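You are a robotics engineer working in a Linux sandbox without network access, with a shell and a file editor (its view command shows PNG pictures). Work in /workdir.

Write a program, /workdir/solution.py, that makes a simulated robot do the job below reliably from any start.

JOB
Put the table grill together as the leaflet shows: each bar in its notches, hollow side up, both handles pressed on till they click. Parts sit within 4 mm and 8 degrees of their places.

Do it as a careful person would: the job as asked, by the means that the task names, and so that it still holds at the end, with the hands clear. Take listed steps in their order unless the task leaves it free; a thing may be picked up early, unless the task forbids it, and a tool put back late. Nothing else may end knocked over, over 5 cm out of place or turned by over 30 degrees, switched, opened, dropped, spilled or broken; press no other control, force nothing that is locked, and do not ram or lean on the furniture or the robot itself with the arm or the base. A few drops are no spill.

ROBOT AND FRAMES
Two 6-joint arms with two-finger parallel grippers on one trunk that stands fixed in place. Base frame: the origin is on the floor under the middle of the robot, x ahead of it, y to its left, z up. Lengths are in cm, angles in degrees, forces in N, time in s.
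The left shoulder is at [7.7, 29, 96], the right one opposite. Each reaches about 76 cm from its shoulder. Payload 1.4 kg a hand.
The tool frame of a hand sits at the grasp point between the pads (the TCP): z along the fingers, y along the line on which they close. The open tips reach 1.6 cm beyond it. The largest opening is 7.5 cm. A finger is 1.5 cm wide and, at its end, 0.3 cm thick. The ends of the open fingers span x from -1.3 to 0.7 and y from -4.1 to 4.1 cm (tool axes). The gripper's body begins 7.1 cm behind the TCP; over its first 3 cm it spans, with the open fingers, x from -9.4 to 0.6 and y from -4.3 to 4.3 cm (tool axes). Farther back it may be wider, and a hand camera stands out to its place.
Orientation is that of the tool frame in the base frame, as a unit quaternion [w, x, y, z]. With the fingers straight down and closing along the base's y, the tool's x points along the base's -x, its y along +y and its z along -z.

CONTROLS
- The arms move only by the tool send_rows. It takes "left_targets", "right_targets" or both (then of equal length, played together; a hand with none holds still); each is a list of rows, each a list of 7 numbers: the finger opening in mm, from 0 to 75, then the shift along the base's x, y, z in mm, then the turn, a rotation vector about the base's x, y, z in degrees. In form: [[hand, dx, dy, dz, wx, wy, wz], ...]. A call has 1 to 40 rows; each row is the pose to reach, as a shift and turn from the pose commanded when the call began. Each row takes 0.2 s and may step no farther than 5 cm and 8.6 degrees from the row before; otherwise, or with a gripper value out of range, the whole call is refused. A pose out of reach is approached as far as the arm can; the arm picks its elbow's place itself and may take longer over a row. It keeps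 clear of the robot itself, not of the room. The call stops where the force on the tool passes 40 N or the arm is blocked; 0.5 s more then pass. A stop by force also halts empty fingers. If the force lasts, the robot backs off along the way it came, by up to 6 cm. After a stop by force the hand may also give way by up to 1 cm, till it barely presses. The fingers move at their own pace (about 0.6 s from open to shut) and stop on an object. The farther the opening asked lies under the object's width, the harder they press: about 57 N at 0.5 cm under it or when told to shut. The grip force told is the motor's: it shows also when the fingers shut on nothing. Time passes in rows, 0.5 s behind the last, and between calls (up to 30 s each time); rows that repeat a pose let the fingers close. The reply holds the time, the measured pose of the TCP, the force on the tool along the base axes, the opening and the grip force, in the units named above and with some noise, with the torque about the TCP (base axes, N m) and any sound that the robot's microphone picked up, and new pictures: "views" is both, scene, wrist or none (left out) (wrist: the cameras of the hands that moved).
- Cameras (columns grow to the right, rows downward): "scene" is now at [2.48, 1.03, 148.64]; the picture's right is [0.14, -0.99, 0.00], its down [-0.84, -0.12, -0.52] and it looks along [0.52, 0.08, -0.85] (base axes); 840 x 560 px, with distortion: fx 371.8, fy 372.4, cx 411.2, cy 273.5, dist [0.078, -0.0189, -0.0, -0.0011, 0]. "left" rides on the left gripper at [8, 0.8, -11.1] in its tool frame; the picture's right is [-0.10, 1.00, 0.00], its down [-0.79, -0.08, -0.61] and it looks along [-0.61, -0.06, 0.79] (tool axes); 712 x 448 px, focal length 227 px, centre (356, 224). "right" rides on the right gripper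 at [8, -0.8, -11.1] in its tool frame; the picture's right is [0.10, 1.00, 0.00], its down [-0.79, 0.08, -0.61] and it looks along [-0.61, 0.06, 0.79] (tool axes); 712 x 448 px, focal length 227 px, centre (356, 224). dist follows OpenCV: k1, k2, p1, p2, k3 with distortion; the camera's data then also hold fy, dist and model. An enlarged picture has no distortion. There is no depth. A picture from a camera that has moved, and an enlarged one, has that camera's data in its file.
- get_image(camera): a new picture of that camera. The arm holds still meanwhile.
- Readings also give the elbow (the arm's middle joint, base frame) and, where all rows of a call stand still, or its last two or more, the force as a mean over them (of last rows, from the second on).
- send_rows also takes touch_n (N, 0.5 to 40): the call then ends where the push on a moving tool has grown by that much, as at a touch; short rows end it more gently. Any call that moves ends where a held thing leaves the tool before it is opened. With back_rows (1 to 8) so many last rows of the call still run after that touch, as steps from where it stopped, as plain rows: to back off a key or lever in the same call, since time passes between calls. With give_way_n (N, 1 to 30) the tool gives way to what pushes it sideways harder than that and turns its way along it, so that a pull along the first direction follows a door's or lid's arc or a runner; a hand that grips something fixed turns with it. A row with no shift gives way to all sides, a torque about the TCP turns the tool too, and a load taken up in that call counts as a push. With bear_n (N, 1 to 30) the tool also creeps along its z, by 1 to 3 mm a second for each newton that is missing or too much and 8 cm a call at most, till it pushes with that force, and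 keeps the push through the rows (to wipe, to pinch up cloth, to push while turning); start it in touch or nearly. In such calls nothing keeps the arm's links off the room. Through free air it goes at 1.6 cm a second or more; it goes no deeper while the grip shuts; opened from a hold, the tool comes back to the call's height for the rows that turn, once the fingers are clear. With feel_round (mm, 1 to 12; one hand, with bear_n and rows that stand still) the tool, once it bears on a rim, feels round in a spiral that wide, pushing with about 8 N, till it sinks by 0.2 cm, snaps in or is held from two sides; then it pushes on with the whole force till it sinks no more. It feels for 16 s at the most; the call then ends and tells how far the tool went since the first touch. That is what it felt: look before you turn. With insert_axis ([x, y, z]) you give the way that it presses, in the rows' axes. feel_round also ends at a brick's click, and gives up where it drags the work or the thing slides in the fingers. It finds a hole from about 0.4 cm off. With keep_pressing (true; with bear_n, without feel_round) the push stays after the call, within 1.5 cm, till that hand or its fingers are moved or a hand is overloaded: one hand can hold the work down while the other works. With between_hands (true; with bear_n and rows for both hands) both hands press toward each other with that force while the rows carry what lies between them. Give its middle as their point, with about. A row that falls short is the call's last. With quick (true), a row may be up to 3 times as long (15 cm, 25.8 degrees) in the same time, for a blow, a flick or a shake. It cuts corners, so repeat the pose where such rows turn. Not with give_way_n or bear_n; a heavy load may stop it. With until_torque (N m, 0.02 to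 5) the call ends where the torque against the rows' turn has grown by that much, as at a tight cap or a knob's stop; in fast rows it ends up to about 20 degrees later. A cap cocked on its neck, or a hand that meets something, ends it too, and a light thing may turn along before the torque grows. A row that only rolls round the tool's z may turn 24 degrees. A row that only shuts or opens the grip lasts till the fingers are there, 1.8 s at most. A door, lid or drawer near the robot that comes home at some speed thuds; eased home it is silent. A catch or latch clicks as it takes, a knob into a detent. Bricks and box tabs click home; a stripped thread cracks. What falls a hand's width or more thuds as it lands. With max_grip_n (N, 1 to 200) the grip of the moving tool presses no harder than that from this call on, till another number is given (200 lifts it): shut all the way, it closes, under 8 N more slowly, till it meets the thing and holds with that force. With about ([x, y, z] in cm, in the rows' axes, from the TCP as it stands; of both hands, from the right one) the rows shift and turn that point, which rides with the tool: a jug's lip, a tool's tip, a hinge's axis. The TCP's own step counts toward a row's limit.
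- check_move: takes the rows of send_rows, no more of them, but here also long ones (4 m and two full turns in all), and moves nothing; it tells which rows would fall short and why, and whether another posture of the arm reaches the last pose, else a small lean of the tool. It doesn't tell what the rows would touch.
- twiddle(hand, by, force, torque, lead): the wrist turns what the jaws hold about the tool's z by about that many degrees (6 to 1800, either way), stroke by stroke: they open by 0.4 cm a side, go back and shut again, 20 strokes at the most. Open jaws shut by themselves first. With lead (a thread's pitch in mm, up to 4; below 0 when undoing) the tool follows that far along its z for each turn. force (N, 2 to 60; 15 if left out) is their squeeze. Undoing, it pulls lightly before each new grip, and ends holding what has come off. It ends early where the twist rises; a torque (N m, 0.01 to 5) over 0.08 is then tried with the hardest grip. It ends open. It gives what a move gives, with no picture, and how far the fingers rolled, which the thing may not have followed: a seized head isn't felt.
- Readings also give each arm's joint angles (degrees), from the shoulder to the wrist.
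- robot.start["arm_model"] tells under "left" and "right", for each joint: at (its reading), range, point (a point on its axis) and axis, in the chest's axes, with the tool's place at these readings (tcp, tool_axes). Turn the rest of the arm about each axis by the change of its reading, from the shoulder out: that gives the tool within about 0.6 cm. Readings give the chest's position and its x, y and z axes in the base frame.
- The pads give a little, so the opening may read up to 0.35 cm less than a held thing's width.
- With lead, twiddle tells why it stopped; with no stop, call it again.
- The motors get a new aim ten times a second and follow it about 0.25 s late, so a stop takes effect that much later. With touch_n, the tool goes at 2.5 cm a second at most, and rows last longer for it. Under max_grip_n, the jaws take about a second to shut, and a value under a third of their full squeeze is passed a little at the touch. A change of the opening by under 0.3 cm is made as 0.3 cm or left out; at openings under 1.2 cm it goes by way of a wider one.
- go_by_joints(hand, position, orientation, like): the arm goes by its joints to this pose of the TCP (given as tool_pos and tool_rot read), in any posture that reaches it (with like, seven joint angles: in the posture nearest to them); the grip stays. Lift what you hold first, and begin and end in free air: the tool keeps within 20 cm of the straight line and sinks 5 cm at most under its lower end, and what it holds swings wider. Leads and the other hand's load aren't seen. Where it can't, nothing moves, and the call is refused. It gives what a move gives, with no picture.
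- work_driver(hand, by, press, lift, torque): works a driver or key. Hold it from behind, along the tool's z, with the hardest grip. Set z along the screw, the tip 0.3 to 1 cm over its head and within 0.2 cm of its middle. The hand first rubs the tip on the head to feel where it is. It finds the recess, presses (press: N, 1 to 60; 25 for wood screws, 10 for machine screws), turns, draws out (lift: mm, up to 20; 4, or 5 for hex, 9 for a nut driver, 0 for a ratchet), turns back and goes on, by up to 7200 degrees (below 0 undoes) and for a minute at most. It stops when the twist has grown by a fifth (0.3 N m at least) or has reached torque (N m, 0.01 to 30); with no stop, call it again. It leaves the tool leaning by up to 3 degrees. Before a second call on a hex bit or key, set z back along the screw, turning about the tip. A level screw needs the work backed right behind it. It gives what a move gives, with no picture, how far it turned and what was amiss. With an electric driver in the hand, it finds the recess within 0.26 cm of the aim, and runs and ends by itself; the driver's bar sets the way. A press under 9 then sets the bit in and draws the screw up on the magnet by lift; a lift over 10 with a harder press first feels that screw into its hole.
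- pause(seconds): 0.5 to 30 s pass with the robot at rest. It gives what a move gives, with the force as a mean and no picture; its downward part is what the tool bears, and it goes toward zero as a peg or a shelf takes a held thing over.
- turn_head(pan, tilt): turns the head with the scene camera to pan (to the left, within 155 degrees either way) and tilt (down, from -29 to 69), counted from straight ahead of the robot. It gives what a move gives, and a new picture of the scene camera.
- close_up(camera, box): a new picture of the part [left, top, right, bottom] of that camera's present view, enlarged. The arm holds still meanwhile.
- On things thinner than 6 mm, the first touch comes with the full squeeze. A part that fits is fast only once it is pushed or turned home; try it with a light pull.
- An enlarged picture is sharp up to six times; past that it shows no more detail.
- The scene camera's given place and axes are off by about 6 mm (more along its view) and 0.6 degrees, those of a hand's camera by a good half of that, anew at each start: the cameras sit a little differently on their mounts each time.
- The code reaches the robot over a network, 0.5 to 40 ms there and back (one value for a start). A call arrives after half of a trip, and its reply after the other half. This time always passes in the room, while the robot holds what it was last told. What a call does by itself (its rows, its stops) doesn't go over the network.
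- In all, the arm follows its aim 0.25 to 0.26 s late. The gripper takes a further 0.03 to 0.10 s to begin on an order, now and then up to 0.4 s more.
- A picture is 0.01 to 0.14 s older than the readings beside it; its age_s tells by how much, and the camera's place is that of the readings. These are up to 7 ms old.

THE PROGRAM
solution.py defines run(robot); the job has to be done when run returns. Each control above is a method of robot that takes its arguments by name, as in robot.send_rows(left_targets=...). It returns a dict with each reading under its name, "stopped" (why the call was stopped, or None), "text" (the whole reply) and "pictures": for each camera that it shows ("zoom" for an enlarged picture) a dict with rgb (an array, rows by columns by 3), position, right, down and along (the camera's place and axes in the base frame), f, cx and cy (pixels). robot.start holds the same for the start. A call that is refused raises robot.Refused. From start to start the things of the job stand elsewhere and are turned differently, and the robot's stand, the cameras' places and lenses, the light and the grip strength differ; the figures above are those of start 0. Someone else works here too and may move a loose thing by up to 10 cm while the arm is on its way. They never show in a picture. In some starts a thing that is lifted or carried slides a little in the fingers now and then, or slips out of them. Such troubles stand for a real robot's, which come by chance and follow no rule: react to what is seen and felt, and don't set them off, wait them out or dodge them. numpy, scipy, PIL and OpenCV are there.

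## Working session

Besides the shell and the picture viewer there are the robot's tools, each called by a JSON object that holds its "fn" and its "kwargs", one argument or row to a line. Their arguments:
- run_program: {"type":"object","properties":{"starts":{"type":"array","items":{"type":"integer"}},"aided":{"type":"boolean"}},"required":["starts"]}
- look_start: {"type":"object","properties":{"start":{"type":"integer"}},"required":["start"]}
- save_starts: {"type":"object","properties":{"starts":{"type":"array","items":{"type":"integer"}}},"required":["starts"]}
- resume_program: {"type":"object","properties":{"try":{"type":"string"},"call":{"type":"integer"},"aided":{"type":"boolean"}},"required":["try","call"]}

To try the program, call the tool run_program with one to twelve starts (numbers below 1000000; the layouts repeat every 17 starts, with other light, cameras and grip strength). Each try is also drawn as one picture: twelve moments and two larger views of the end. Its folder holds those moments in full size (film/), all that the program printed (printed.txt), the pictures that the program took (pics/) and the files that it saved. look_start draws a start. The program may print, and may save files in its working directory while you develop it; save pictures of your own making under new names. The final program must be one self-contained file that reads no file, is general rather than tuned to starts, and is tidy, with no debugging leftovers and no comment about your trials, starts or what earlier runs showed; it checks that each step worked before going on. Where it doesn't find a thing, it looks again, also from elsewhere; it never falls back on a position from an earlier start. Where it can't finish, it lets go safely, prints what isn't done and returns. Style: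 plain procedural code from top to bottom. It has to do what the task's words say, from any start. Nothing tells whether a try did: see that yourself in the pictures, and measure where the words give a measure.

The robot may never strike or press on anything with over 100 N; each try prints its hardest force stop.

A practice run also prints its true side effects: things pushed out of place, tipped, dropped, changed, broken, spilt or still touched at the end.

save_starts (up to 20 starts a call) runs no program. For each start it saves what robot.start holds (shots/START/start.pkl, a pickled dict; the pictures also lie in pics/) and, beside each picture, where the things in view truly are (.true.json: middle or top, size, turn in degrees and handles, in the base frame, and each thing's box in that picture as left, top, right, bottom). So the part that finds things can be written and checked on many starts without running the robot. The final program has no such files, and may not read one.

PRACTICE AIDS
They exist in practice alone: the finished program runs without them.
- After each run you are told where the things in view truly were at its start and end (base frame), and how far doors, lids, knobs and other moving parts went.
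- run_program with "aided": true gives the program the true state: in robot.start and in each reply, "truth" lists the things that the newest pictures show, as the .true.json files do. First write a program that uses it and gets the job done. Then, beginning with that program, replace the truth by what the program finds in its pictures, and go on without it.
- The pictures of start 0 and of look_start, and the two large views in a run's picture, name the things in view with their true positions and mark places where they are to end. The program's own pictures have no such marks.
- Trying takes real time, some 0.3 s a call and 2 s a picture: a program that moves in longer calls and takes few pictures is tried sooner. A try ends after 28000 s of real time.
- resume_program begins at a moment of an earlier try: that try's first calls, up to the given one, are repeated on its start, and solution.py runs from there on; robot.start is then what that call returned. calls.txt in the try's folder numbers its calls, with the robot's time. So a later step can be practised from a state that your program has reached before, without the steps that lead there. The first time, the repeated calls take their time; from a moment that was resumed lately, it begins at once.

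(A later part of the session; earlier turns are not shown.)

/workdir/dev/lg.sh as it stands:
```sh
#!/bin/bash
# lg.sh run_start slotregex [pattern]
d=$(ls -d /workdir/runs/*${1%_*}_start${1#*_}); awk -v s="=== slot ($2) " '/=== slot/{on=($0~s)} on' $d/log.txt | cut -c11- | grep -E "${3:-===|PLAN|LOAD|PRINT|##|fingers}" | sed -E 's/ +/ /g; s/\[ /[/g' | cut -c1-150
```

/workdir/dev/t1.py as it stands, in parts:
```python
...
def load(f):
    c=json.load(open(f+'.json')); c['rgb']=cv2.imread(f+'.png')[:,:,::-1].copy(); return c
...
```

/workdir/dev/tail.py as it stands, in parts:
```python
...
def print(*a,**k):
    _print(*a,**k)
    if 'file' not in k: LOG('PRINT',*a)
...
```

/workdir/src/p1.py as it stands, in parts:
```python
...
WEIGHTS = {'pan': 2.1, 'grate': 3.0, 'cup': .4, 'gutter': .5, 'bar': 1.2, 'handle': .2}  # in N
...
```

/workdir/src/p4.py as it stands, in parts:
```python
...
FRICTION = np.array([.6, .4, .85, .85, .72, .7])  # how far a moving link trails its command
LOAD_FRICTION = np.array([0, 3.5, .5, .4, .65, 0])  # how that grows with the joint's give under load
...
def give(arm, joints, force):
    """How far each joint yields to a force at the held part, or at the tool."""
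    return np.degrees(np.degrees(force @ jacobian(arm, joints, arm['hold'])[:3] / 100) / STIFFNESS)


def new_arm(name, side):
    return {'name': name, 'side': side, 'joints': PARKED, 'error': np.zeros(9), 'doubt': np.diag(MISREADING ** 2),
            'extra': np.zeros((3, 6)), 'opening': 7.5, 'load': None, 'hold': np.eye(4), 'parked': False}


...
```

View /workdir/start0/pics/000_scene.png

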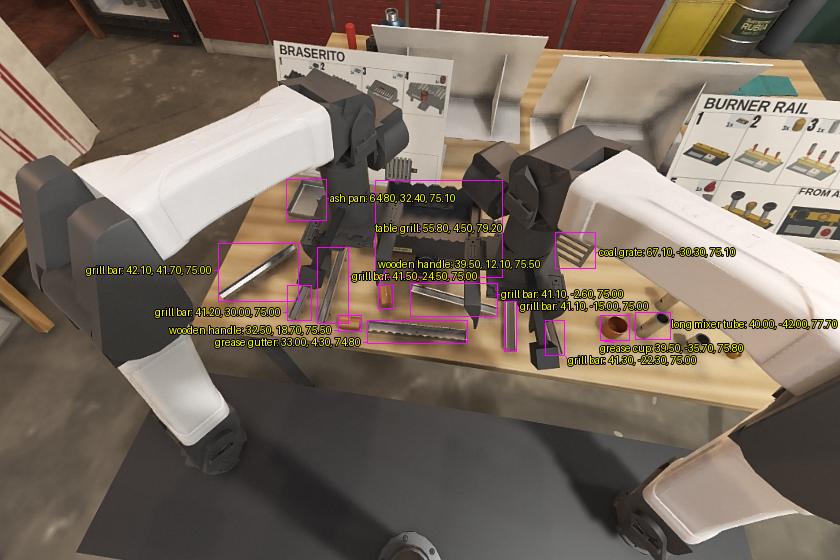

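```bash
cd /workdir; ls runs/011_start0 | head -20; ls runs/011_start0/film; dev/lg.sh 011_0 '1' '===|PLAN|LOAD|PRINT|##|fingers|glide|travel' | head -90
```

```text
D.pkl
calls.txt
f005.pkl
f008.pkl
f015.pkl
f022.pkl
f024.pkl
f030.pkl
f033.pkl
f040.pkl
f047.pkl
f068.pkl
f077.pkl
f080.pkl
f082.pkl
f089.pkl
f096.pkl
f099.pkl
f108.pkl
f115.pkl
00_0s.png
01_28s.png
02_68s.png
03_90s.png
04_124s.png
05_159s.png
06_211s.png
07_262s.png
08_354s.png
09_415s.png
10_548s.png
11_564s.png
=== slot 1 grate call 77
PLAN grate 3.0 right (66.5 -30.0 76.2 y-31 t42 l0) (55.8 1.8 86.7 y40 t42 l0) stopover
 travel (66.5 -30.0 80.7 y-31 t42 l0) [0.22 0.12 0.04 0.47 -0.41 0.03] q [4. 61. 59. 25. 112. 31.]
 glide [0.06 0.22 -2.1 ] left [-0.13 -0.04 -0.21] want [0. 2.37 0. -1.84 -0.56 0.83] short [0. 0.18 -0.01 0.24 0.14 0.13]
 glide [-0.13 -0.07 -0.38] left [-0.05 -0.03 -0.15] want [0. 0.38 0. 0. 0.17 -0.23] short [0. 0.16 -0.01 0. 0.07 -0.03]
 glide [-0.08 -0.01 -2.2 ] left [-0.25 -0.02 -0.2 ] want [0. 2.52 0. -1.95 0. 0. ] short [0. 0.11 -0.04 0.61 0. 0. ]
 glide [-0.25 -0.02 -0.12] left [-0.17 -0.01 -0.08] want [0. 0. 0. 0.66 0. 0. ] short [0. 0. -0. 0.45 0. 0. ]
 fingers 0 0.97 57.3
 glide [-0. -0. 2.5] left [0.87 0.06 1.66] want [0. -2.91 0. 2.52 0. 0. ] short [0. -1.57 0.27 -1.14 -0. -0. ]
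 glide [0.88 0.06 1.66] left [0.57 0.04 0.75] want [0. -1.46 0. -0.88 0. 0. ] short [0. -0.56 0. -0.91 -0. 0. ]
PRINT the right hand camera does not show what it should
 travel (66.1 -30.0 90.1 y-31 t40 l-1) [0.58 0.05 2.79 0.26 -3.43 -0. ] q [4. 61. 40. 48. 112. 31.]
 travel (20.2 -60.5 101.3 y-61 t15 l-1) [0.15 -0.16 0.55 -0.41 -0.35 0.12] q [-65. 10. 86. 69. 90. 0.]
=== slot 1 grate call 96
PLAN grate 2.7 right (19.9 -60.1 100.6 y-62 t15 l-2) (55.9 -0.4 86.7 y50 t42 l0) stopover
 travel (56.0 -0.2 89.9 y51 t41 l0) [0.51 0.41 0.97 1.04 -1.71 0.3 ] q [28. 47. 64. 32. 75. -14.]
 LOAD 99 est [-2.54 -4.5 13.49] est-true [-0.01 -0. 0.09] yaw -40/-41 tilt 2/2
 glide [0.56 0.54 1.15] left [0.58 0.48 1.11] want [0. -0.81 0. -1.56 -0.65 0. ] short [0. -0.81 0.04 -1.56 -0.45 0.01]
 glide [0.58 0.48 1.12] left [0.35 0.17 0.14] want [0. -0.79 0. -1.52 -0.45 0. ] short [0. 0.07 0. -0.98 0.04 0. ]
 glide [0.53 0.27 -1.3 ] left [0.15 0.07 0.1 ] want [0. 1.77 0. -2.11 0. -0.14] short [0. -0.02 -0.01 -0.38 0. -0.14]
 glide [0.17 0.08 0.1 ] left [0.17 0.08 0.1 ] want [0. 0. 0. -0.45 0. -0.14] short [0. -0.01 0. -0.44 0. -0.04]
 glide [0.16 0.09 0.1 ] left [0.11 0.06 0.08] want [0. 0. 0. -0.45 0. 0. ] short [0. 0. -0.03 -0.28 0. 0. ]
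 glide [0.12 0.06 0.07] left [0.12 0.06 0.08] want [0. 0. 0. -0.32 0. 0. ] short [0. 0. -0.01 -0.32 0. 0. ]
 glide [0.12 0.06 0.07] left [0.12 0.06 0.07] want [0. 0. 0. -0.33 0. 0. ] short [0. 0. 0. -0.33 0. 0. ]
 glide [0.12 0.06 0.07] left [0.15 0.08 0.09] want [0. 0. 0. -0.33 0. 0. ] short [0. -0. 0. -0.42 0. 0. ]
 LOAD 108 est [-1.97 -3.97 13.05] est-true [0.05 0.03 0.05] yaw -40/-40 tilt 1/1
 glide [0.17 0.09 0.1 ] left [0.17 0.09 0.15] want [0. 0. 0. -0.47 0. 0. ] short [0. -0.01 -0.09 -0.37 0. 0. ]
 glide [0.17 0.09 0.1 ] left [0.12 0.07 0.09] want [0. 0. 0. -0.45 0. 0. ] short [0. 0. -0.04 -0.29 0. 0. ]
 glide [0.12 0.07 0.07] left [0.12 0.07 0.11] want [0. 0. 0. -0.34 0. 0. ] short [0. -0.04 0. -0.3 -0.01 0. ]
 glide [0.11 0.06 0.07] left [0.19 0.1 0.11] want [0. 0. 0. -0.31 0. 0. ] short [0. 0. 0. -0.51 0. 0. ]
 glide [0.18 0.1 0.1 ] left [0.24 0.13 0.16] want [0. 0. 0. -0.49 0. 0. ] short [0. -0.03 0. -0.65 0. 0. ]
 glide [0.23 0.12 0.13] left [0.13 0.07 0.08] want [0. 0. 0. -0.64 0. 0. ] short [0. 0. 0. -0.36 0. 0. ]
 LOAD 115 est [-1.88 -3.97 13. ] est-true [0.04 0.04 0.1 ] yaw -40/-40 tilt 1/1
 glide [0.08 0.06 0.06] left [0.15 0.06 0.13] want [0. 0. 0. -0.26 0. 0.17] short [0. 0. -0.13 -0.22 0. -0.13]
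 glide [0.13 0.06 0.07] left [-0.05 -0.01 0.15] want [0. 0. 0. -0.34 0. -0.13] short [0. 0. -0.44 0.62 0. 0.17]
 glide [-0.02 0.02 -0. ] left [0.25 0.13 0.31] want [0. 0. 0. 0. 0. 0.31] short [0. 0. -0.41 -0.22 0. 0. ]
 glide [0.2 0.11 0.12] left [0.2 0.11 0.12] want [0. 0. 0. -0.55 0. 0. ] short [0. 0. -0.01 -0.55 0. 0. ]
 glide [0.2 0.11 0.12] left [0.21 0.11 0.17] want [0. 0. 0. -0.56 0. 0. ] short [0. -0.02 -0.08 -0.45 0. 0. ]
 glide [0.2 0.11 0.32] left [0.15 0.08 0. ] want [0. -0.22 0. -0.45 0. 0. ] short [0. 0.25 -0.35 -0.1 0. 0. ]
 LOAD 122 est [-1.98 -4.02 12.93] est-true [0.04 -0.01 0.13] yaw -40/-40 tilt 0/0
 glide [-0.25 -0.13 -1.47] left [-0.04 -0.02 -0.52] want [0. 1.49 0. 0. 0. 0. ] short [0. 0.67 -0.24 0.08 0. 0.01]
 LOAD 124 est [-2.17 -4.12 11.92] est-true [0.05 -0.01 0.12] yaw -40/-40 tilt 1/1
 fingers 3 2.98 0.0
 glide [-0.01 -0.01 2.44] left [-0.13 -0.07 -0.66] want [0. -2.7 0. 0.96 0. 0. ] short [0. 0.86 -0.55 0.82 0. 0. ]
 travel (56.2 -0.2 91.3 y50 t43 l-1) [-0.28 -0.15 -0.81 -0.65 1.23 0. ] q [28. 44. 65. 29. 75. -14.]
 travel (20.0 -60.5 101.3 y-61 t15 l-2) [-0.1 -0.04 0. 0.41 0.2 0.38] q [-65. 10. 86. 69. 90. 1.]
=== slot 1 grate call 133
PLAN grate 0.5 left (56.1 0.5 86.7 y-39 t39 l0) (58.2 4.4 82.5 y0 t39 l0) 
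 travel (56.1 0.5 91.2 y-39 t39 l0) [0.37 -0.16 1.01 -0.54 -0.87 0. ] q [30. 44. 65. 30. 85. -6.]
 glide [0.61 0.24 -1.03] left [0.08 0.13 -0.06] want [-0.5 1.36 0. -1.44 0. -0.25] short [-0.14 0.02 0.09 -0.1 -0. -0.15]
 glide [-0.24 -0.32 -0.18] left [-0.06 -0.1 0.01] want [0. 0.21 0. 0. -1.32 0.18] short [0.05 -0. 0. 0. -0.23 -0.01]
 glide [-0.06 -0.1 -2.12] left [-0.06 0.07 -0.29] want [0. 2.36 0. -0.86 -0.41 0. ] short [0. 0.27 0. 0.14 0.11 -0.01]
 fingers 0 4.75 56.8
 glide [-0.01 0.01 2.45] left [0.71 -0.41 1.6 ] want [0. -2.76 0. 1.17 0. 0. ] short [0. -1.15 -0.49 -0.94 0. 0. ]
 glide [0.71 -0.41 1.59] left [0.47 -0.27 1.05] want [0. -1.36 0. -1.41 0. 0. ] short [0. -0.89 0. -0.95 0. 0. ]
 LOAD 144 est [-2.77 -3.86 13. ] est-true [0.05 0.04 0.1 ] yaw -40/-40 tilt 0/0
 travel (58.3 4.5 89.0 y0 t37 l-1) [0.46 -0.2 0.83 -0.6 -1.45 0.24] q [30. 50. 59. 37. 107. 26.]
 LOAD 146 est [-0.47 0.21 12.57] est-true [-0.02 0.05 0.07] yaw -0/-1 tilt 2/2
 glide [0.5 -0.21 1.02] left [0.15 -0.1 0.5 ] want [0. -0.88 0. -0.9 0.26 0.21] short [0.06 -0.46 -0.01 -0.22 0.17 0.11]
 glide [0.34 -0.22 -0.55] left [0.43 -0.25 1.34] want [0. 0.8 0. -1.23 0. 0.19] short [0. -1.28 0. -0.58 -0.01 -0.01]
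 glide [0.39 -0.23 0.93] left [0.2 -0.12 0.75] want [0. -0.85 0. -0.66 0. 0. ] short [0. -0.7 -0.06 -0.16 -0.01 0. ]
 glide [0.16 -0.1 0.9 ] left [0.29 -0.14 0.54] want [0. -0.93 0. 0. 0. 0.15] short [0. -0.36 -0.2 -0.39 0. -0.25]
 glide [0.33 -0.15 0.38] left [0.04 -0.01 0.13] want [0. -0.26 0. -0.77 0. -0.4 ] short [0. -0.09 -0.09 0.05 -0. -0.1 ]
 LOAD 152 est [0.14 -0.13 12.17] est-true [-0. 0.01 0.07] yaw -0/0 tilt 1/1
 glide [-0.28 0.16 -1.57] left [0.16 -0.1 0.39] want [0. 1.62 0. 0. 0. 0. ] short [0. -0.31 -0.11 -0.15 0. 0.01]
 glide [0.45 -0.2 0.19] left [0.09 -0.1 0.03] want [0. 0. 0. -1.14 0.17 0. ] short [0. -0.01 0.03 -0.33 -0.14 0. ]
 glide [0.06 -0.07 0.31] left [0.03 -0.04 -0.18] want [0. -0.32 0. 0. 0. 0.36] short [0. 0.22 0. -0.2 0. 0.16]
 glide [0.14 -0.08 0.06] left [0.12 -0.07 0.05] want [0. 0. 0. -0.36 0. 0. ] short [0. 0. 0. -0.32 0. 0. ]
 glide [0.12 -0.07 0.05] left [0.13 -0.08 0.16] want [0. 0. 0. -0.32 0. 0. ] short [0. 0. -0.24 -0.08 0. 0. ]
 glide [0.11 -0.07 0.05] left [0.12 -0.07 0.06] want [0. 0. 0. -0.3 0. 0. ] short [0. 0. -0.02 -0.3 0. 0. ]
 glide [0.12 -0.07 0.05] left [0.08 -0.05 0.04] want [0. 0. 0. -0.31 0. 0. ] short [0. 0. 0. -0.22 0. 0. ]
 glide [0.04 -0.04 0.2 ] left [0.27 -0.14 0.31] want [0. -0.21 0. 0. 0. 0.18] short [0. -0.21 0. -0.62 0. -0.13]
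 glide [0.3 -0.15 0.13] left [-0.05 0.03 -0.02] want [0. 0. 0. -0.78 0. -0.26] short [0. 0. 0. 0.14 0. -0.05]
 glide [-0. 0.01 -0. ] left [0.18 -0.11 0.08] want [0. 0. 0. 0. 0. -0.13] short [0. 0. 0. -0.49 0. 0.08]
 glide [0.15 -0.1 0.07] left [0.06 -0.03 0.03] want [0. 0. 0. -0.39 0. 0.15] short [0. 0. 0. -0.16 0. -0.05]
 glide [0.03 -0.02 0.18] left [0.14 -0.08 0.04] want [0. -0.18 0. 0. 0. 0. ] short [0. 0.21 -0.4 -0.03 0. 0. ]
 glide [0.19 -0.11 0.09] left [0.23 -0.13 0.41] want [0. 0. 0. -0.51 0. 0. ] short [0. 0. -0.74 0.23 0. 0. ]
 glide [0.17 -0.1 0.08] left [0.16 -0.09 0.21] want [0. 0. 0. -0.46 0. 0. ] short [0. 0. -0.35 -0.02 0. 0.01]
 glide [0.14 -0.08 0.06] left [0.06 -0.04 0.03] want [0. 0. 0. -0.37 0. 0. ] short [0. 0. -0.01 -0.16 0. 0. ]
 glide [0.03 -0.02 0.17] left [0.24 -0.14 0.32] want [0. -0.17 0. 0. 0. 0. ] short [0. -0.15 -0.2 -0.34 0. 0. ]
 glide [0.27 -0.16 0.12] left [0.08 -0.04 0.03] want [0. 0. 0. -0.73 0. 0. ] short [0. 0. 0. -0.21 0. 0. ]
 glide [0.04 -0.03 0.23] left [0.18 -0.11 0.29] want [0. -0.23 0. 0. 0. 0. ] short [0. -0.23 0. -0.37 0. 0. ]
 glide [0.22 -0.12 0.1 ] left [0.02 -0.01 0.01] want [0. 0. 0. -0.57 0. 0. ] short [0. 0. 0. -0.06 0. 0. ]
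 glide [-0.3 0.17 -1.45] left [0.13 -0.08 0.3 ] want [0. 1.5 0. 0. 0. 0. ] short [0. -0.24 -0.08 -0.13 -0. 0. ]
 glide [0.5 -0.29 0.21] left [0.09 -0.05 0.07] want [0. 0. 0. -1.32 0. 0. ] short [0. -0.03 0. -0.23 0. 0. ]
 glide [0.06 -0.03 0.25] left [0.05 -0.03 0.25] want [0. -0.26 0. 0. 0. 0. ] short [0. -0.26 0.01 0. 0. 0. ]
 glide [0.05 -0.03 0.24] left [0.1 -0.06 0.15] want [0. -0.25 0. 0. 0. 0. ] short [0. -0.12 -0.01 -0.18 0. 0. ]
 glide [0.14 -0.08 0.06] left [-0.05 0.03 0.14] want [0. 0. 0. -0.37 0. 0. ] short [0. 0. -0.42 0.63 -0. 0. ]
 glide [-0.02 -0. -0.01] left [0.18 0.02 0.09] want [0. 0. 0. 0. -0.16 -0.44] short [0. 0. -0.03 -0.33 0.25 -0.24]
 glide [0.1 0.05 0.29] left [0.12 -0.12 0.31] want [0. -0.29 0. 0. 0.28 0. ] short [0. -0.29 0. -0.21 -0.12 0. ]
```

```bash
cd /workdir/dev; cat > a9.py <<'E'
import sys,glob,pickle,numpy as np
src=''.join(open(f).read()+'\n' for f in sorted(glob.glob('/workdir/src/p[1-5].py')))
exec(src)
np.set_printoptions(precision=2,suppress=True,linewidth=200)
rows={}
for d in sum([glob.glob('/workdir/runs/%s_*'%r) for r in sys.argv[1:]],[]):
    for e in pickle.load(open(d+'/D.pkl','rb')):
        if e['t']!='drv' or not e['free'] or 'x' not in e: continue
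        arm=new_arm(e['arm'],1 if e['arm']=='left' else -1);arm['hold']=e['hold']
        path=np.vstack([e['q0'],e['path']]);heading=np.zeros(6,int)
        for i,j in enumerate(path):
            ch=path[min(i+2,len(path)-1)]-j;heading=np.where(abs(ch)>.01,np.sign(ch),heading).astype(int)
        soft=give(arm,path[-1],(0,0,-1));w=WEIGHTS.get(e['load'],0)
        lead=heading*(FRICTION+LOAD_FRICTION*abs(soft))+e['x'][heading,range(6)]
        cmd=path[-1]-(w+.3)*soft+lead
        for j in (1,2,3,4):
            if heading[j] and (e['q'][j]-e['q0'][j])*heading[j]>.15 and abs(path[-1,j]-path[0,j])>.3:
                rows.setdefault((e['load'],j),[]).append((heading[j],soft[j],e['m'][j]-cmd[j]))
for k in sorted(rows,key=str):
    a=np.array(rows[k]);h,s,y=a.T
    if len(a)<8: continue
    A=np.c_[s,-h,-h*abs(s)];x=np.linalg.lstsq(A,y,rcond=None)[0];A2=np.c_[s,-h];x2=np.linalg.lstsq(A2,y,rcond=None)[0]
    print(k,len(a),(h>0).sum(),'soft %.2f'%abs(s).mean(),'W,f0,f1',x,'W,f',x2,'model f %.2f'%(FRICTION[k[1]]+LOAD_FRICTION[k[1]]*abs(s).mean()),'rms %.2f'%(y-A2@x2).std())
E
python a9.py 010 011
```

```text
('bar', 1) 19 10 soft 0.36 W,f0,f1 [2.08 0.34 3.72] W,f [1.63 1.66] model f 1.66 rms 0.37
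('bar', 3) 21 11 soft 0.67 W,f0,f1 [1.21 0.97 0.12] W,f [1.21 1.06] model f 1.12 rms 0.31
('bar', 4) 12 6 soft 0.18 W,f0,f1 [1.67 0.71 0.4 ] W,f [1.68 0.78] model f 0.84 rms 0.17
('grate', 1) 91 30 soft 0.39 W,f0,f1 [5.58 0.33 3.98] W,f [5.65 1.85] model f 1.75 rms 0.27
('grate', 2) 15 3 soft 0.25 W,f0,f1 [  8.31   3.26 -11.97] W,f [8.04 0.37] model f 0.97 rms 0.64
('grate', 3) 245 43 soft 0.60 W,f0,f1 [5.01 1.05 0.24] W,f [5.02 1.19] model f 1.09 rms 0.26
('grate', 4) 38 16 soft 0.13 W,f0,f1 [5.61 0.78 0.52] W,f [5.69 0.84] model f 0.80 rms 0.15
('handle', 1) 29 15 soft 0.35 W,f0,f1 [ -2.89   6.79 -11.  ] W,f [-2.42  2.93] model f 1.63 rms 7.22
('handle', 2) 13 4 soft 0.25 W,f0,f1 [ 2.03  2.77 -5.54] W,f [2.26 1.37] model f 0.97 rms 0.80
('handle', 3) 31 17 soft 0.60 W,f0,f1 [0.24 1.34 0.25] W,f [0.26 1.49] model f 1.09 rms 1.07
('handle', 4) 24 12 soft 0.23 W,f0,f1 [12.68 -1.16 15.98] W,f [16.47  2.22] model f 0.87 rms 10.00
('pan', 1) 15 6 soft 0.40 W,f0,f1 [ 2.88 -2.72 11.3 ] W,f [2.62 1.86] model f 1.81 rms 0.18
('pan', 3) 27 7 soft 0.60 W,f0,f1 [ 2.36  1.29 -0.17] W,f [2.37 1.19] model f 1.09 rms 0.26
('pan', 4) 13 8 soft 0.15 W,f0,f1 [1.99 0.45 2.37] W,f [2.12 0.79] model f 0.81 rms 0.15
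(None, 1) 134 96 soft 0.33 W,f0,f1 [ 0.36 -0.83  6.56] W,f [0.52 1.38] model f 1.57 rms 2.35
(None, 2) 57 16 soft 0.21 W,f0,f1 [-1.48 -5.   27.62] W,f [1.66 0.39] model f 0.95 rms 4.11
(None, 3) 178 91 soft 0.41 W,f0,f1 [ 0.15  1.45 -0.33] W,f [0.12 1.32] model f 1.01 rms 2.11
(None, 4) 75 21 soft 0.07 W,f0,f1 [0.15 0.74 0.24] W,f [0.23 0.75] model f 0.77 rms 0.18
```

```bash
cd /workdir; for r in 009_0 009_1 010_0 010_1 010_9 010_11 011_0 011_1 011_9 011_11; do echo "--- $r"; dev/lg.sh $r '[0-9]+' '===|PRINT|##' | tr '\n' ';' | sed 's/=== slot/\nS/g' | cut -c1-330; echo; done
```

```text
--- 009_0

--- 009_1

S 0 pan call 19; ## 44 stopped in row 3 (left hand): the held thing left the tool; the commanded pose is now the measured one;PRINT the left arm stopped: stopped in row 3 (left hand): the held thing left the tool; the commanded pose is now the measured one;
S 0 pan call 51;PRINT no way to take a pan;
S 0 pan call 54;PRINT no way to take a pan;
S 0 pan call 57;PRINT no way to take a pan;
S 2 cup call 60;
S 4 bar call 96;

--- 010_0

S 0 pan call 19;
S 2 cup call 64;
S 3 gutter call 107; ## 121 stopped in row 5 (left hand): the held thing left the tool; the commanded pose is now the measured one;PRINT the left arm stopped: stopped in row 5 (left hand): the held thing left the tool; the commanded pose is now the measured one;
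S 3 gutter call 128;
S 5 bar call 158;
S 8 bar call 199;

--- 010_1

S 0 pan call 19;
S 2 cup call 53;
S 3 gutter call 94;PRINT the gutter does not go down into its place;
S 3 gutter call 136;PRINT the gutter does not go down into its place;
S 5 bar call 174;
S 5 bar call 197;
S 8 bar call 249;

--- 010_9

S 0 pan call 19;
S 2 cup call 62;
S 3 gutter call 107;PRINT the gutter does not go down into its place;
S 3 gutter call 164;PRINT the gutter does not go down into its place;
S 5 bar call 222;
S 5 bar call 249;
S 8 bar call 294;

--- 010_11

S 0 pan call 19;PRINT the pan does not go down into its place;
S 0 pan call 82;
S 2 cup call 116;
S 3 gutter call 159;
S 5 bar call 208;
S 8 bar call 252;
S 8 bar call 297;PRINT the bar does not go down into its place;

--- 011_0

S 0 pan call 19;
S 1 grate call 77;PRINT the right hand camera does not show what it should;
S 1 grate call 96;
S 1 grate call 133;
S 3 gutter call 210;
S 6 bar call 245;PRINT the bar is no longer where it was;
S 6 bar call 255;
S 10 handle call 303; ## 338 stopped in row 1 (right hand): the arm was blocked; the commanded pose is now the measured one heard: snap;PRINT the right arm stopped in row 1 (right hand): the arm was blocked; the commanded pose is now the measured one; ## 340 None heard: pop;
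S 10 handle call 345;PRINT the right hand camera does not show what it should;

--- 011_1

S 0 pan call 19; ## 29 stopped in row 7 (left hand): the held thing left the tool; the commanded pose is now the measured one;PRINT the left arm stopped in row 7 (left hand): the held thing left the tool; the commanded pose is now the measured one;
S 0 pan call 36;
S 1 grate call 143;
S 1 grate call 193;PRINT the grate does not go down into its place;
S 1 grate call 292;PRINT the grate does not go down into its place;
S 3 gutter call 392;PRINT the grate does not go down into its place;
S 3 gutter call 433;PRINT the grate does not go down into its place;
S 3 gutter call 509; ## 563 stopped in row 4 (left hand): the held thing left the tool; the commanded pose is now the measured one;PRINT the left arm stopped in row 4 (left hand): the held thing left the tool; the commanded pose is now the measured one;
S 6 bar call 570;
S 6 bar call 640;
S 10 handle call 695;PRINT the left hand camera does not show what it should;
S 10 handle call 706;PRINT the left hand camera does not show what it should;
S 10 handle call 717;PRINT the handle is no longer where it was;

--- 011_9

S 0 pan call 19;
S 1 grate call 127;
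S 1 grate call 181;PRINT the grate does not go down into its place;
S 1 grate call 292;
S 3 gutter call 420;
S 6 bar call 450;
S 10 handle call 495;
S 10 handle call 531; ## 560 stopped in row 1 (right hand): the arm was blocked; the commanded pose is now the measured one;PRINT the right arm stopped in row 1 (right hand): the arm was blocked; the commanded pose is now the measured one;
S 10 handle call 567; ## 581 stopped in row 1 (right hand): the arm was blocked; the commanded pose is now the measured one;PRINT the right arm stopped in row 1 (right hand): the arm was blocked; the commanded pose is now the measured one;

--- 011_11

S 0 pan call 19;
S 1 grate call 84;
S 1 grate call 117;PRINT the grate does not go down into its place;
S 1 grate call 193;
S 3 gutter call 263;PRINT the gutter is no longer where it was;
S 3 gutter call 274;PRINT the gutter is no longer where it was;
S 3 gutter call 285;PRINT the gutter is no longer where it was;
S 6 bar call 296;
S 10 handle call 335;
S 10 handle call 367; ## 392 stopped in row 1 (right hand): the arm was blocked; the commanded pose is now the measured one;PRINT the right arm stopped in row 1 (right hand): the arm was blocked; the commanded pose is now the measured one;
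S 10 handle call 399; ## 418 stopped in row 1 (right hand): the arm was blocked; the commanded pose is now the measured one;PRINT the right arm stopped in row 1 (right hand): the arm was blocked; the commanded pose is now the measured one;
```

```bash
cd /workdir; dev/lg.sh 009_1 0 . | head -48; echo; dev/lg.sh 011_1 0 . | head -24; echo; dev/lg.sh 010_0 3 . | head -30; cat runs/011_start1/calls.txt | sed -n 24,32p | cut -c1-200
```

```text
=== slot 0 pan call 19
PLAN pan 0.2 left (60.0 40.7 76.1 y5 t38 l0) (58.0 10.6 80.1 y2 t38 l0) 
 travel (60.0 40.7 80.3 y5 t38 l0) [0.58 0.13 0.26 -0.01 -1.32 0.57] q [-11. 48. 82. 12. 87. -5.]
 v022 fit grill 13 0.72 579 [0.02 -0.21 -0.01 0.2 -0.6 -0.09]
 locate [-0.07 0.22 -0.13 -0.2 0.6 0.09] err [-0.11 -0.13 -0.08 1. -1.06 -0.19 -0.45 0.82 -0.19]
 v022 fit pan 1 0.73 342 [-0.05 -0.06 0.04 0.11 0.12 0.48]
 glide [0.6 -0.15 -1.37 0.31 -1.8 0.96] -> [-0.16 -0.09 -0.29 -0.07 -0.35 0.27] dq [0.37 1.81 0.07 -3.43 0.71 0.8 ]
 glide [-0.16 -0.09 -0.29 -0.07 -0.35 0.27] -> [-0.23 -0.09 0.05 0.08 -0.25 -0.1 ] dq [0.01 0.48 0.01 -0.59 0.1 0.4 ]
 glide [-0.23 -0.09 0.05 0.08 -0.25 -0.1 ] -> [-0.21 0.07 -0.11 0.52 -0.17 0.01] dq [0.02 -0.28 0.14 0.13 -0.41 0.2 ]
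 glide [-0.21 0.07 -0.11 0.52 -0.17 0.01] -> [-0.1 0.05 -0.09 0.3 -0.47 0.08] dq [0.03 -0.05 0. 0.32 0.19 -0.2 ]
 v027 fit grill 13 0.73 528 [0. 0.03 0.12 0.15 0.02 0.09]
 locate [0. -0.06 -0.12 -0.15 -0.02 -0.09] err [-0.09 -0.03 -0.06 0.89 -1.23 -0.16 -0.46 0.82 -0.23]
 v027 fit pan 1 0.73 330 [-0.02 -0. 0.02 -0.08 0.08 -0.05]
 glide [-0.12 0.12 0.05 0.36 -0.37 0.12] -> [-0.09 -0. 0.05 0.04 -0.41 -0.13] dq [-0.01 -0.03 0.06 -0.05 0.4 -0. ]
 glide [-0.09 -0. -2.35 0.04 -0.41 -0.13] -> [0.01 -0.01 -0.06 -0.03 -0.91 -0.1 ] dq [0.02 2.79 0.35 -2.66 0.12 -0.11]
 fingers 0 4.91 57.2
 travel (57.8 10.6 89.0 y2 t37 l0) [0.94 -0.27 1.32 -1.68 -2.43 -0.34] q [25. 46. 66. 35. 108. 22.]
 v033 fit grill 1 0.62 263 [-0.08 0.13 -0.06 -0.05 0.09 0.37]
 locate [0.09 -0.21 0.08 0.05 -0.09 -0.37] err [-0.09 0.07 -0.28 0.84 -1.35 -0.53 -0.45 0.66 -0.19]
 v033 fit pan 1 0.50 327 [0.42 -0.08 -0.77 6.51 3.19 4.11]
 glide [0.55 0.43 0.92 -8.16 -5.58 -4.16] -> [0.93 -0.59 1.16 -1.68 -3.31 -0.58] dq [-3.03 -6.33 13.08 -11.95 -7.89 -2.5 ]
 glide [0.93 -0.59 1.16 -1.68 -3.31 -0.58] -> [0.29 -0.15 0.64 -0.14 -1.49 0.37] dq [-0.18 -0.3 0.34 -2.36 -1.3 -0.4 ]
 glide [0.29 -0.15 -4.46 -0.14 -1.49 0.37] -> [-0.16 0.22 -2.93 1.42 0.76 0.41] dq [0. 0.55 4.06 -7.22 -0.5 0.4 ]
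 glide [-0.16 0.22 -2.93 1.42 0.76 0.41] -> [-0.14 0.2 -2.86 1.37 0.85 0.36] dq [0.02 -0.04 0.28 -0.31 0.1 0. ]
 glide [-0.14 0.2 -2.86 1.37 0.85 0.36] -> [-0.15 0.19 -2.8 1.32 0.91 0.32] dq [0.02 0.04 0.08 -0.15 0.1 -0. ]
 glide [-0.15 0.19 -2.8 1.32 0.91 0.32] -> [-0.18 0.21 -2.76 1.13 1.03 0.22] dq [0.1 0.09 -0.02 -0.11 0.3 0. ]
 v040 fit grill 1 0.65 291 [0.17 0.17 -0.31 0.13 0.46 0.34]
 locate [-0.16 -0.25 0.43 -0.13 -0.46 -0.34] err [0.04 -0.25 -0.17 0.54 -1.45 -0.72 -0.66 0.58 -0.05]
 v040 fit pan 1 0.53 326 [-0.23 0.32 -0.37 2. 4.28 -7.39]
 glide [-0.04 0.13 -2.9 -0.63 -2.88 7.92] -> [-0.59 1.02 -2.64 0.69 3.04 0.36] dq [2.41 -0.55 4.99 -9.22 7.62 6.6 ]
 glide [-0.59 1.02 -2.64 0.69 3.04 0.36] -> [-0.55 1. -2.54 0.63 3.06 0.2 ] dq [0.05 0.03 0.21 -0.2 0.19 0.1 ]
 glide [-0.55 1. -2.54 0.63 3.06 0.2 ] -> [-0.56 0.94 -2.49 0.91 2.87 0.35] dq [-0.2 0.01 0.02 0.03 -0.49 -0. ]
 ## 44 stopped in row 3 (left hand): the held thing left the tool; the commanded pose is now the measured one
PRINT the left arm stopped: stopped in row 3 (left hand): the held thing left the tool; the commanded pose is now the measured one
 travel (59.4 11.9 88.6 y7 t48 l-10) [0.61 1.04 3.37 -0.46 -2.44 1.61] q [22. 43. 85. 7. 105. 27.]
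 travel (19.8 60.6 101.6 y64 t15 l-1) [1.27 0.41 3.07 5.9 -0.37 0.16] q [-68. 13. 89. 69. 87. -2.]
 v051 fit grill 1 0.71 1177 [-0. -0.07 -0.52 0.15 0.71 0.16]
 v051 fit grill 1 0.71 1177 [0.4 -0.44 -0.51 0.15 0.71 2.15]
table gri(58,11,2) bar(39,-18,168) bar(41,-10,2) cup(41,3,-3) bar(42,30,-0) han(38,22,93) gut(34,5,177) gra(64,-22,22) bar(43,-31,3) bar(43,35,3) han(
=== slot 0 pan call 51
PRINT no way to take a pan
 v054 fit grill 1 0.72 1176 [-0.01 0. -0.51 0.16 0.74 0.02]
 v054 fit grill 1 0.72 1176 [0.39 -0.44 -0.51 0.17 0.74 2.17]
table gri(58,11,2) bar(39,-18,168) bar(41,-10,2) cup(41,3,1) bar(42,30,-0) han(38,22,93) gut(34,5,177) gra(64,-22,22) bar(43,-31,3) bar(43,35,3) han(4
=== slot 0 pan call 54
PRINT no way to take a pan
 v057 fit grill 1 0.71 1177 [0.01 -0. -0.51 0.13 0.71 -0.02]
 v057 fit grill 1 0.71 1177 [0.4 -0.44 -0.51 0.15 0.7 2.15]

=== slot 0 pan call 19
PLAN pan 0.2 left (60.0 40.7 76.1 y5 t38 l0) (58.0 10.6 80.1 y2 t38 l0) 
 travel (60.0 40.7 80.6 y5 t38 l0) [0.16 0.01 0.2 -0.03 -0.44 0.11] q [-12. 49. 82. 12. 87. -5.]
 v022 fit grill 13 0.70 1386 [-0.08 -0.15 0.1 0.15 -0.51 -0.04]
 locate [0.04 0.15 -0.22 -0.15 0.51 0.04] err [0.1 -0.02 -0.12 0.95 -1.12 -0.28 -0.46 0.66 -0.29]
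 v022 fit pan 1 0.72 840 [-0.04 -0.06 0.06 0.2 0.24 0.75]
 v022 match pan 0.72
 glide [0.1 -0.19 -1.81] left [0.07 0.08 0.1 ] want [0. 2.35 0. -1.96 -0.4 1.15] short [0. -0.06 -0.04 -0.12 0.3 0.25]
 v024 fit grill 13 0.72 1519 [0.01 0.02 -0.03 0.04 -0.11 -0.01]
 locate [-0.02 -0.02 0. -0.04 0.11 0.01] err [0.1 -0.03 -0.11 1.07 -1.12 -0.26 -0.44 0.65 -0.27]
 v024 fit pan 1 0.73 829 [0.03 0.03 0.03 -0.2 0.15 -0.66]
 v024 match pan 0.73
 glide [0.13 0.14 0.07] left [-0.1 0.02 -0.03] want [0. 0. 0. -0.39 0.24 -0.47] short [0. -0.02 -0.03 0.3 0.13 -0.07]
 glide [-0.1 0.02 -2.17] left [-0.24 -0.09 -0.27] want [0. 2.74 0. -2.06 0.14 0. ] short [0. 0.2 -0.02 0.51 -0.15 0. ]
 glide [-0.24 -0.09 -0.12] left [-0.15 0.02 -0.07] want [0. 0. 0. 0.67 -0.15 0. ] short [0. 0. 0. 0.37 0.15 0. ]
 fingers 0 4.91 57.1
 ## 29 stopped in row 7 (left hand): the held thing left the tool; the commanded pose is now the measured one
PRINT the left arm stopped in row 7 (left hand): the held thing left the tool; the commanded pose is now the measured one
 travel (60.6 40.7 89.1 y5 t39 l-1) [-0.25 -0.05 -0.29 -0.17 0.76 -0.01] q [-12. 42. 73. 25. 86. -5.]
 travel (19.9 60.5 101.3 y64 t14 l-1) [0.04 0.24 0.12 0.44 -0.24 0.4 ] q [-65. 10. 85. 70. 90. -0.]
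 v036 fit grill 1 0.73 1621 [-0.01 0. -0.5 0.18 0.8 0. ]
 v036 fit grill 1 0.74 1622 [0.37 -0.37 -0.49 0.19 0.81 2. ]
 v036 fit grill 1 0.34 1561 [-2.93 -1.12 -0.47 1.08 -1.03 -3.89]
table gri(58,11,2) bar(39,-18,168) cup(41,3,2) bar(41,-10,2) pan(60,41,4) han(38,22,93) bar(42,30,-0) gut(34,5,177) gra(64,-22,22) han(40,14,-60) bar(

=== slot 3 gutter call 107
PLAN gutter 0.3 left (32.1 4.2 76.1 y-88 t30 l0) (48.0 4.3 83.2 y-90 t30 l0) 
 travel (32.1 4.2 80.3 y-88 t30 l0) [0.58 -0.37 0.3 -0.85 -0.82 0.13] q [41. 20. 126. 11. 69. -42.]
 v111 fit grill 13 0.77 2521 [0.17 -0.19 0.13 -0.05 0.35 -0.61]
 locate [0. 0.19 -0.14 0.05 -0.35 0.61] err [0.21 0.23 0.15 1.76 0.01 -0.59 1.14 0.46 -0.34]
 v111 fit gutter 1 0.80 403 [-0.01 -0.07 -0.08 -0.13 0.25 -0.02]
 glide [0.58 -0.62 -1.44 -1.02 -0.22 -0.51] -> [-0.02 0.05 0.04 -0.22 0.74 -0.44] dq [0.19 3.27 0.04 -4.59 0.08 0.09]
 v113 fit grill 13 0.75 2443 [-0.05 -0.1 -0.06 0.01 -0.13 -0.06]
 locate [0.05 0.1 0.06 -0.01 0.13 0.06] err [0.17 0.19 0.16 1.86 -0.06 -0.54 1.22 0.53 -0.3 ]
 v113 fit gutter 1 0.81 327 [-0.01 -0.14 -0.18 -0.51 0.03 0.12]
 glide [-0.08 -0.17 -0.2 -0.73 0.64 -0.38] -> [-0.13 0.06 0.15 -0.08 0.62 0.16] dq [-0.06 0.82 0.05 -1.14 -0.68 -0.39]
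 glide [-0.13 0.06 0.15 -0.08 0.62 0.16] -> [-0.14 0.13 -0.35 0.29 0.72 0.13] dq [-0.01 -0.91 -0.03 0.58 -0.19 0.1 ]
 glide [-0.14 0.13 -0.35 0.29 0.72 0.13] -> [0.28 -0.14 0.16 -0.53 -0.41 0.05] dq [0.05 0.74 0.05 0.53 -0.08 0.2 ]
 glide [0.28 -0.14 0.16 -0.53 -0.41 0.05] -> [-0.05 -0.13 0.13 -0.14 0.01 -0.46] dq [-0.31 0.03 0.06 -0.73 0.06 0.2 ]
 glide [-0.05 -0.13 -2.27 -0.14 0.01 -0.46] -> [0.11 -0.18 -0.19 -0.56 -0.94 -0.02] dq [-0.08 3.99 0.11 -2.96 -0.48 -0.4 ]
 glide [0.11 -0.18 -0.19 -0.56 -0.94 -0.02] -> [0.12 -0.15 -0.16 -0.53 -0.91 0.02] dq [0.04 0.05 0.01 -0.1 -0.01 0. ]
 fingers 0 0.23 57.2
 ## 121 stopped in row 5 (left hand): the held thing left the tool; the commanded pose is now the measured one
PRINT the left arm stopped: stopped in row 5 (left hand): the held thing left the tool; the commanded pose is now the measured one
 travel (32.3 3.8 90.6 y-88 t32 l1) [-0.69 0.47 -0.6 1.25 1.46 0.12] q [41. 9. 112. 32. 68. -42.]
 travel (21.1 60.1 101.0 y64 t13 l0) [-0.01 0.1 0.48 0.92 -0.29 0.46] q [-65. 11. 85. 70. 90. -0.]
 v128 fit grill 3 0.80 1864 [-0. 0. 0.29 -0.19 -0.14 0.01]
 v128 fit grill 3 0.79 1860 [-0.26 -0.32 0.29 -0.19 -0.14 0.44]
 v128 fit grill 3 0.31 1687 [-0.02 -0.07 -0.8 1.21 -0.3 1.19]
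 v128 fit pan 1 0.83 297 [-0.02 -0.05 -0.01 -0.28 -1.21 -0.06]
 v128 fit cup 1 0.86 100 [-0.11 -0.01 0.01 -0.04 -0.31 0.59]
table gri(58,4,0) han(40,12,-163) bar(41,-15,1) bar(42,24,-0) han(33,19,93) bar(41,-3,81) bar(41,-22,12) bar(42,30,175) gra(67,-31,59) bar(43,42,143) 
=== slot 3 gutter call 128
PLAN gutter 0.2 left (21.0 59.8 100.4 y64 t12 l0) (48.0 4.3 83.2 y-90 t30 l0) 
 travel (46.4 4.2 86.8 y-90 t30 l0) [0.29 -0.1 0.35 -0.31 -0.55 0.17] q [29. 38. 79. 46. 64. -57.]
24 48.3 s get_image
25 50.0 s send_rows
26 51.8 s send_rows
27 53.1 s send_rows
28 54.7 s send_rows
29 56.9 s send_rows
30 59.0 s send_rows
31 63.6 s send_rows
32 64.7 s send_rows
```

```bash
cd /workdir; dev/lg.sh 011_0 10 . | grep -A14 'LOAD 32' | tail -22; echo; dev/lg.sh 011_9 10 . | grep -B9 '## 5' ; echo; dev/lg.sh 011_11 10 . | grep -B9 '## [34]'; dev/lg.sh 011_9 10 PLAN;  dev/lg.sh 011_11 10 PLAN; dev/lg.sh 011_0 10 PLAN
```

```text
 v327 match handle 0.85
 LOAD 327 est [0.15 -14.31 12.35] est-true [0.05 -0.06 0.15] yaw -0/-3 tilt 1/1
 glide [-0.62 -0.03 -2.84] left [-0.32 -0.04 -0.46] want [0. 3.18 0. 0. 0. 0. ] short [0. 0.31 0. 1.4 0.49 -0.2 ]
 v329 fit grill 5 0.69 2563 [-0.12 0.23 0.15 -0.63 0.02 0.02]
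 locate [0.13 -0.1 -0.07 0.63 -0.02 -0.02] err [0.3 -0.59 1.18 -0.69 0.93 -3.9 0.41 0.39 0.06]
 v329 fit handle 1 0.85 101 [-0. -0.02 0.05 0.27 -0.31 -0.08]
 v329 match handle 0.84
 LOAD 329 est [-0.02 -14.4 9.91] est-true [0.08 -0.05 0.01] yaw -0/-3 tilt 2/2
 330 [58.73, -10.85, 83.81] [4.6, -2.0, 0.5] [2.4, 76.3, 0.0, 47.1, 50.1, 23.7, 102.0] 2.73
 331 [58.71, -10.81, 83.74] [3.1, -0.9, 2.8] [2.4, 76.3, 0.0, 47.1, 50.0, 23.8, 102.0] 2.73
 332 [58.72, -10.85, 83.61] [-0.6, -0.7, 4.2] [2.4, 76.3, 0.0, 47.2, 49.9, 24.1, 102.0] 2.73
 333 [58.73, -10.94, 83.5] [4.4, -0.6, 5.5] [2.3, 76.4, 0.0, 47.2, 49.9, 24.3, 102.0] 2.73
 334 [58.74, -10.94, 83.44] [-0.1, 0.7, 7.7] [2.3, 76.4, 0.0, 47.3, 49.9, 24.4, 102.0] 2.73
 335 [58.7, -10.99, 83.33] [-5.7, 1.4, 10.9] [2.3, 76.4, 0.0, 47.3, 50.0, 24.6, 102.0] 2.73
 336 [58.7, -11.03, 83.24] [-2.0, 1.2, 11.4] [2.2, 76.5, 0.0, 47.3, 49.9, 24.7, 102.0] 2.73
 337 [58.68, -10.99, 83.18] [-5.0, 0.7, 14.5] [2.3, 76.8, 0.0, 46.8, 50.6, 24.8, 101.8] 2.73
 ## 338 stopped in row 1 (right hand): the arm was blocked; the commanded pose is now the measured one heard: snap
 338 [58.75, -10.88, 83.59] [-0.6, -1.1, 1.6] [2.3, 76.6, 0.0, 46.5, 50.4, 24.2, 101.5] 2.73
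PRINT the right arm stopped in row 1 (right hand): the arm was blocked; the commanded pose is now the measured one
 travel (58.7 -10.4 94.2 y-91 t-65 l-1) [0.35 -0.09 9.06 11.68 -0.87 -0.67] q [3. 72. 44. 60. 36. 100.]
 ## 340 None heard: pop
 travel (20.1 -60.0 101.4 y-61 t15 l-2) [0.25 0.17 0.37 1.1 0.59 0.98] q [-66. 9. 87. 68. 90. 0.]

 v555 fit grill 5 0.71 1158 [-0.09 -0.02 -0.1 -0.09 0.19 -0.16]
 locate [0.06 0.05 0.15 0.09 -0.19 0.16] err [-0.39 0.35 0.18 -0.83 -1.7 -3.21 0.45 -1. 0.18]
 v555 fit handle 1 0.80 90 [-0.05 -0.05 -0.01 0.06 0.15 -0.05]
 v555 match handle 0.80
 LOAD 555 est [0.1 -14.25 10.19] est-true [0.15 0.05 -0.01] yaw 44/10 tilt 0/2
 556 [57.2, -9.54, 83.82] [-0.8, -0.5, 0.9] [15.7, 39.3, 0.0, 107.5, -26.5, 67.0, -10.1] 2.78
 557 [57.19, -9.59, 83.77] [0.0, -0.2, 2.8] [15.7, 39.3, 0.0, 107.6, -26.4, 67.0, -10.1] 2.78
 558 [57.13, -9.59, 83.65] [0.7, 1.8, 3.9] [15.8, 39.4, 0.0, 107.6, -26.4, 67.1, -10.1] 2.78
 559 [57.08, -9.61, 83.35] [-0.9, 0.9, 5.1] [15.8, 39.8, 0.0, 107.5, -26.4, 67.2, -10.1] 2.78
 ## 560 stopped in row 1 (right hand): the arm was blocked; the commanded pose is now the measured one
--
 locate [0.06 0.03 0.15 0.06 -0.07 0.05] err [-0.39 0.26 0.27 -0.85 -1.68 -3.09 0.47 -0.95 0.14]
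 v575 fit handle 1 0.82 88 [-0.05 -0.06 -0.02 -0.21 0.08 0.26]
 v575 match handle 0.79
 LOAD 575 est [0.1 -14.22 10.4 ] est-true [0.15 0.08 -0. ] yaw -39/17 tilt 1/2
 576 [57.25, -9.62, 84.06] [-0.4, 1.1, 0.3] [14.1, 40.1, 0.0, 103.4, -19.7, 60.1, -15.7] 2.78
 577 [57.2, -9.56, 84.0] [2.0, 0.8, 1.6] [14.2, 40.2, 0.0, 103.4, -19.6, 60.2, -15.7] 2.78
 578 [57.17, -9.61, 83.9] [0.6, 1.2, 3.4] [14.2, 40.2, 0.0, 103.4, -19.5, 60.3, -15.7] 2.78
 579 [57.12, -9.69, 83.5] [3.1, 3.4, 4.1] [14.2, 40.6, 0.0, 103.4, -19.6, 60.6, -15.7] 2.78
 580 [57.06, -9.71, 83.3] [3.5, 3.4, 5.0] [14.3, 40.8, 0.0, 103.4, -19.4, 60.9, -15.8] 2.78
 ## 581 stopped in row 1 (right hand): the arm was blocked; the commanded pose is now the measured one

 locate [0.09 -0.01 0.14 0.11 -0.19 -0.09] err [1.34 0.36 -0.18 2.52 2.83 0.99 0.53 0.8 -0.18]
 v386 fit handle 1 0.83 95 [-0.03 -0.04 -0. -0.36 0.33 -0.31]
 v386 match handle 0.80
 LOAD 386 est [0.02 -14.3 10.13] est-true [0.07 0. 0.03] yaw -38/-29 tilt 0/2
 387 [61.46, -10.04, 85.13] [0.1, -0.8, 0.6] [10.3, 47.5, 0.0, 94.5, -25.3, 49.4, -18.4] 2.78
 388 [61.43, -10.02, 85.04] [0.7, 0.6, 0.8] [10.3, 47.5, 0.0, 94.5, -25.2, 49.6, -18.4] 2.78
 389 [61.42, -10.04, 84.88] [2.6, 1.2, 1.5] [10.4, 47.6, 0.0, 94.5, -25.0, 50.0, -18.4] 2.78
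 390 [61.4, -10.11, 84.6] [4.5, 1.0, 4.4] [10.4, 47.7, 0.0, 94.5, -24.8, 50.5, -18.5] 2.78
 391 [61.39, -10.21, 84.51] [2.6, 0.6, 7.1] [10.4, 47.8, 0.0, 94.6, -24.7, 50.5, -18.5] 2.78
 ## 392 stopped in row 1 (right hand): the arm was blocked; the commanded pose is now the measured one
--
 locate [0.05 -0.01 0.13 0.03 -0.14 0.02] err [1.52 0.35 -0.2 2.76 2.58 0.82 0.48 1.04 -0.13]
 v412 fit handle 1 0.82 92 [0.05 0.1 0.05 2.61 -1.26 -0.34]
 v412 match handle 0.79
 LOAD 412 est [0.01 -14.33 10.32] est-true [0.06 -0.03 0.02] yaw -41/-31 tilt 2/2
 413 [61.53, -10.23, 85.34] [1.2, -0.4, 1.0] [10.9, 46.2, 0.0, 95.2, -24.2, 53.2, -17.9] 2.78
 414 [61.49, -10.17, 85.25] [1.8, 0.1, 1.4] [11.0, 46.2, 0.0, 95.2, -24.2, 53.3, -17.9] 2.78
 415 [61.43, -10.32, 85.01] [2.0, 1.1, 2.6] [11.0, 46.3, 0.0, 95.2, -23.7, 53.7, -17.9] 2.78
 416 [61.42, -10.36, 84.64] [4.3, 2.3, 4.7] [11.1, 46.6, 0.0, 95.3, -23.6, 54.3, -17.9] 2.78
 417 [61.38, -10.4, 84.52] [2.4, 2.2, 6.1] [11.1, 46.6, 0.0, 95.3, -23.6, 54.3, -18.1] 2.78
 ## 418 stopped in row 1 (right hand): the arm was blocked; the commanded pose is now the measured one
PLAN handle 2.6 left (39.3 11.4 76.1 y23 t20 l0) (36.9 -5.7 76.1 y-60 t20 l0) stopover
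PLAN handle 0.4 right (37.4 -5.3 76.0 y-53 t-20 l0) (57.7 -10.9 83.4 y50 t69 l0) 
PLAN handle 0.3 right (20.6 -61.6 101.4 y-61 t20 l1) (57.7 -10.9 83.4 y50 t69 l0) 
PLAN handle 2.7 left (37.6 45.9 76.0 y107 t30 l0) (43.1 -6.3 76.1 y-60 t30 l0) stopover
PLAN handle 0.4 right (43.4 -6.2 76.0 y120 t-20 l0) (61.4 -8.4 83.4 y50 t68 l0) 
PLAN handle 0.3 right (20.1 -58.8 100.6 y-65 t13 l-3) (61.4 -8.4 83.4 y50 t69 l0) 
PLAN handle 2.6 right (39.7 12.1 76.0 y16 t25 l0) (58.6 -10.3 83.4 y-89 t-64 l0) 
PLAN handle 1.1 right (19.8 -60.0 101.3 y-62 t17 l-3) (54.1 -12.2 83.4 y-91 t-64 l0) 
```

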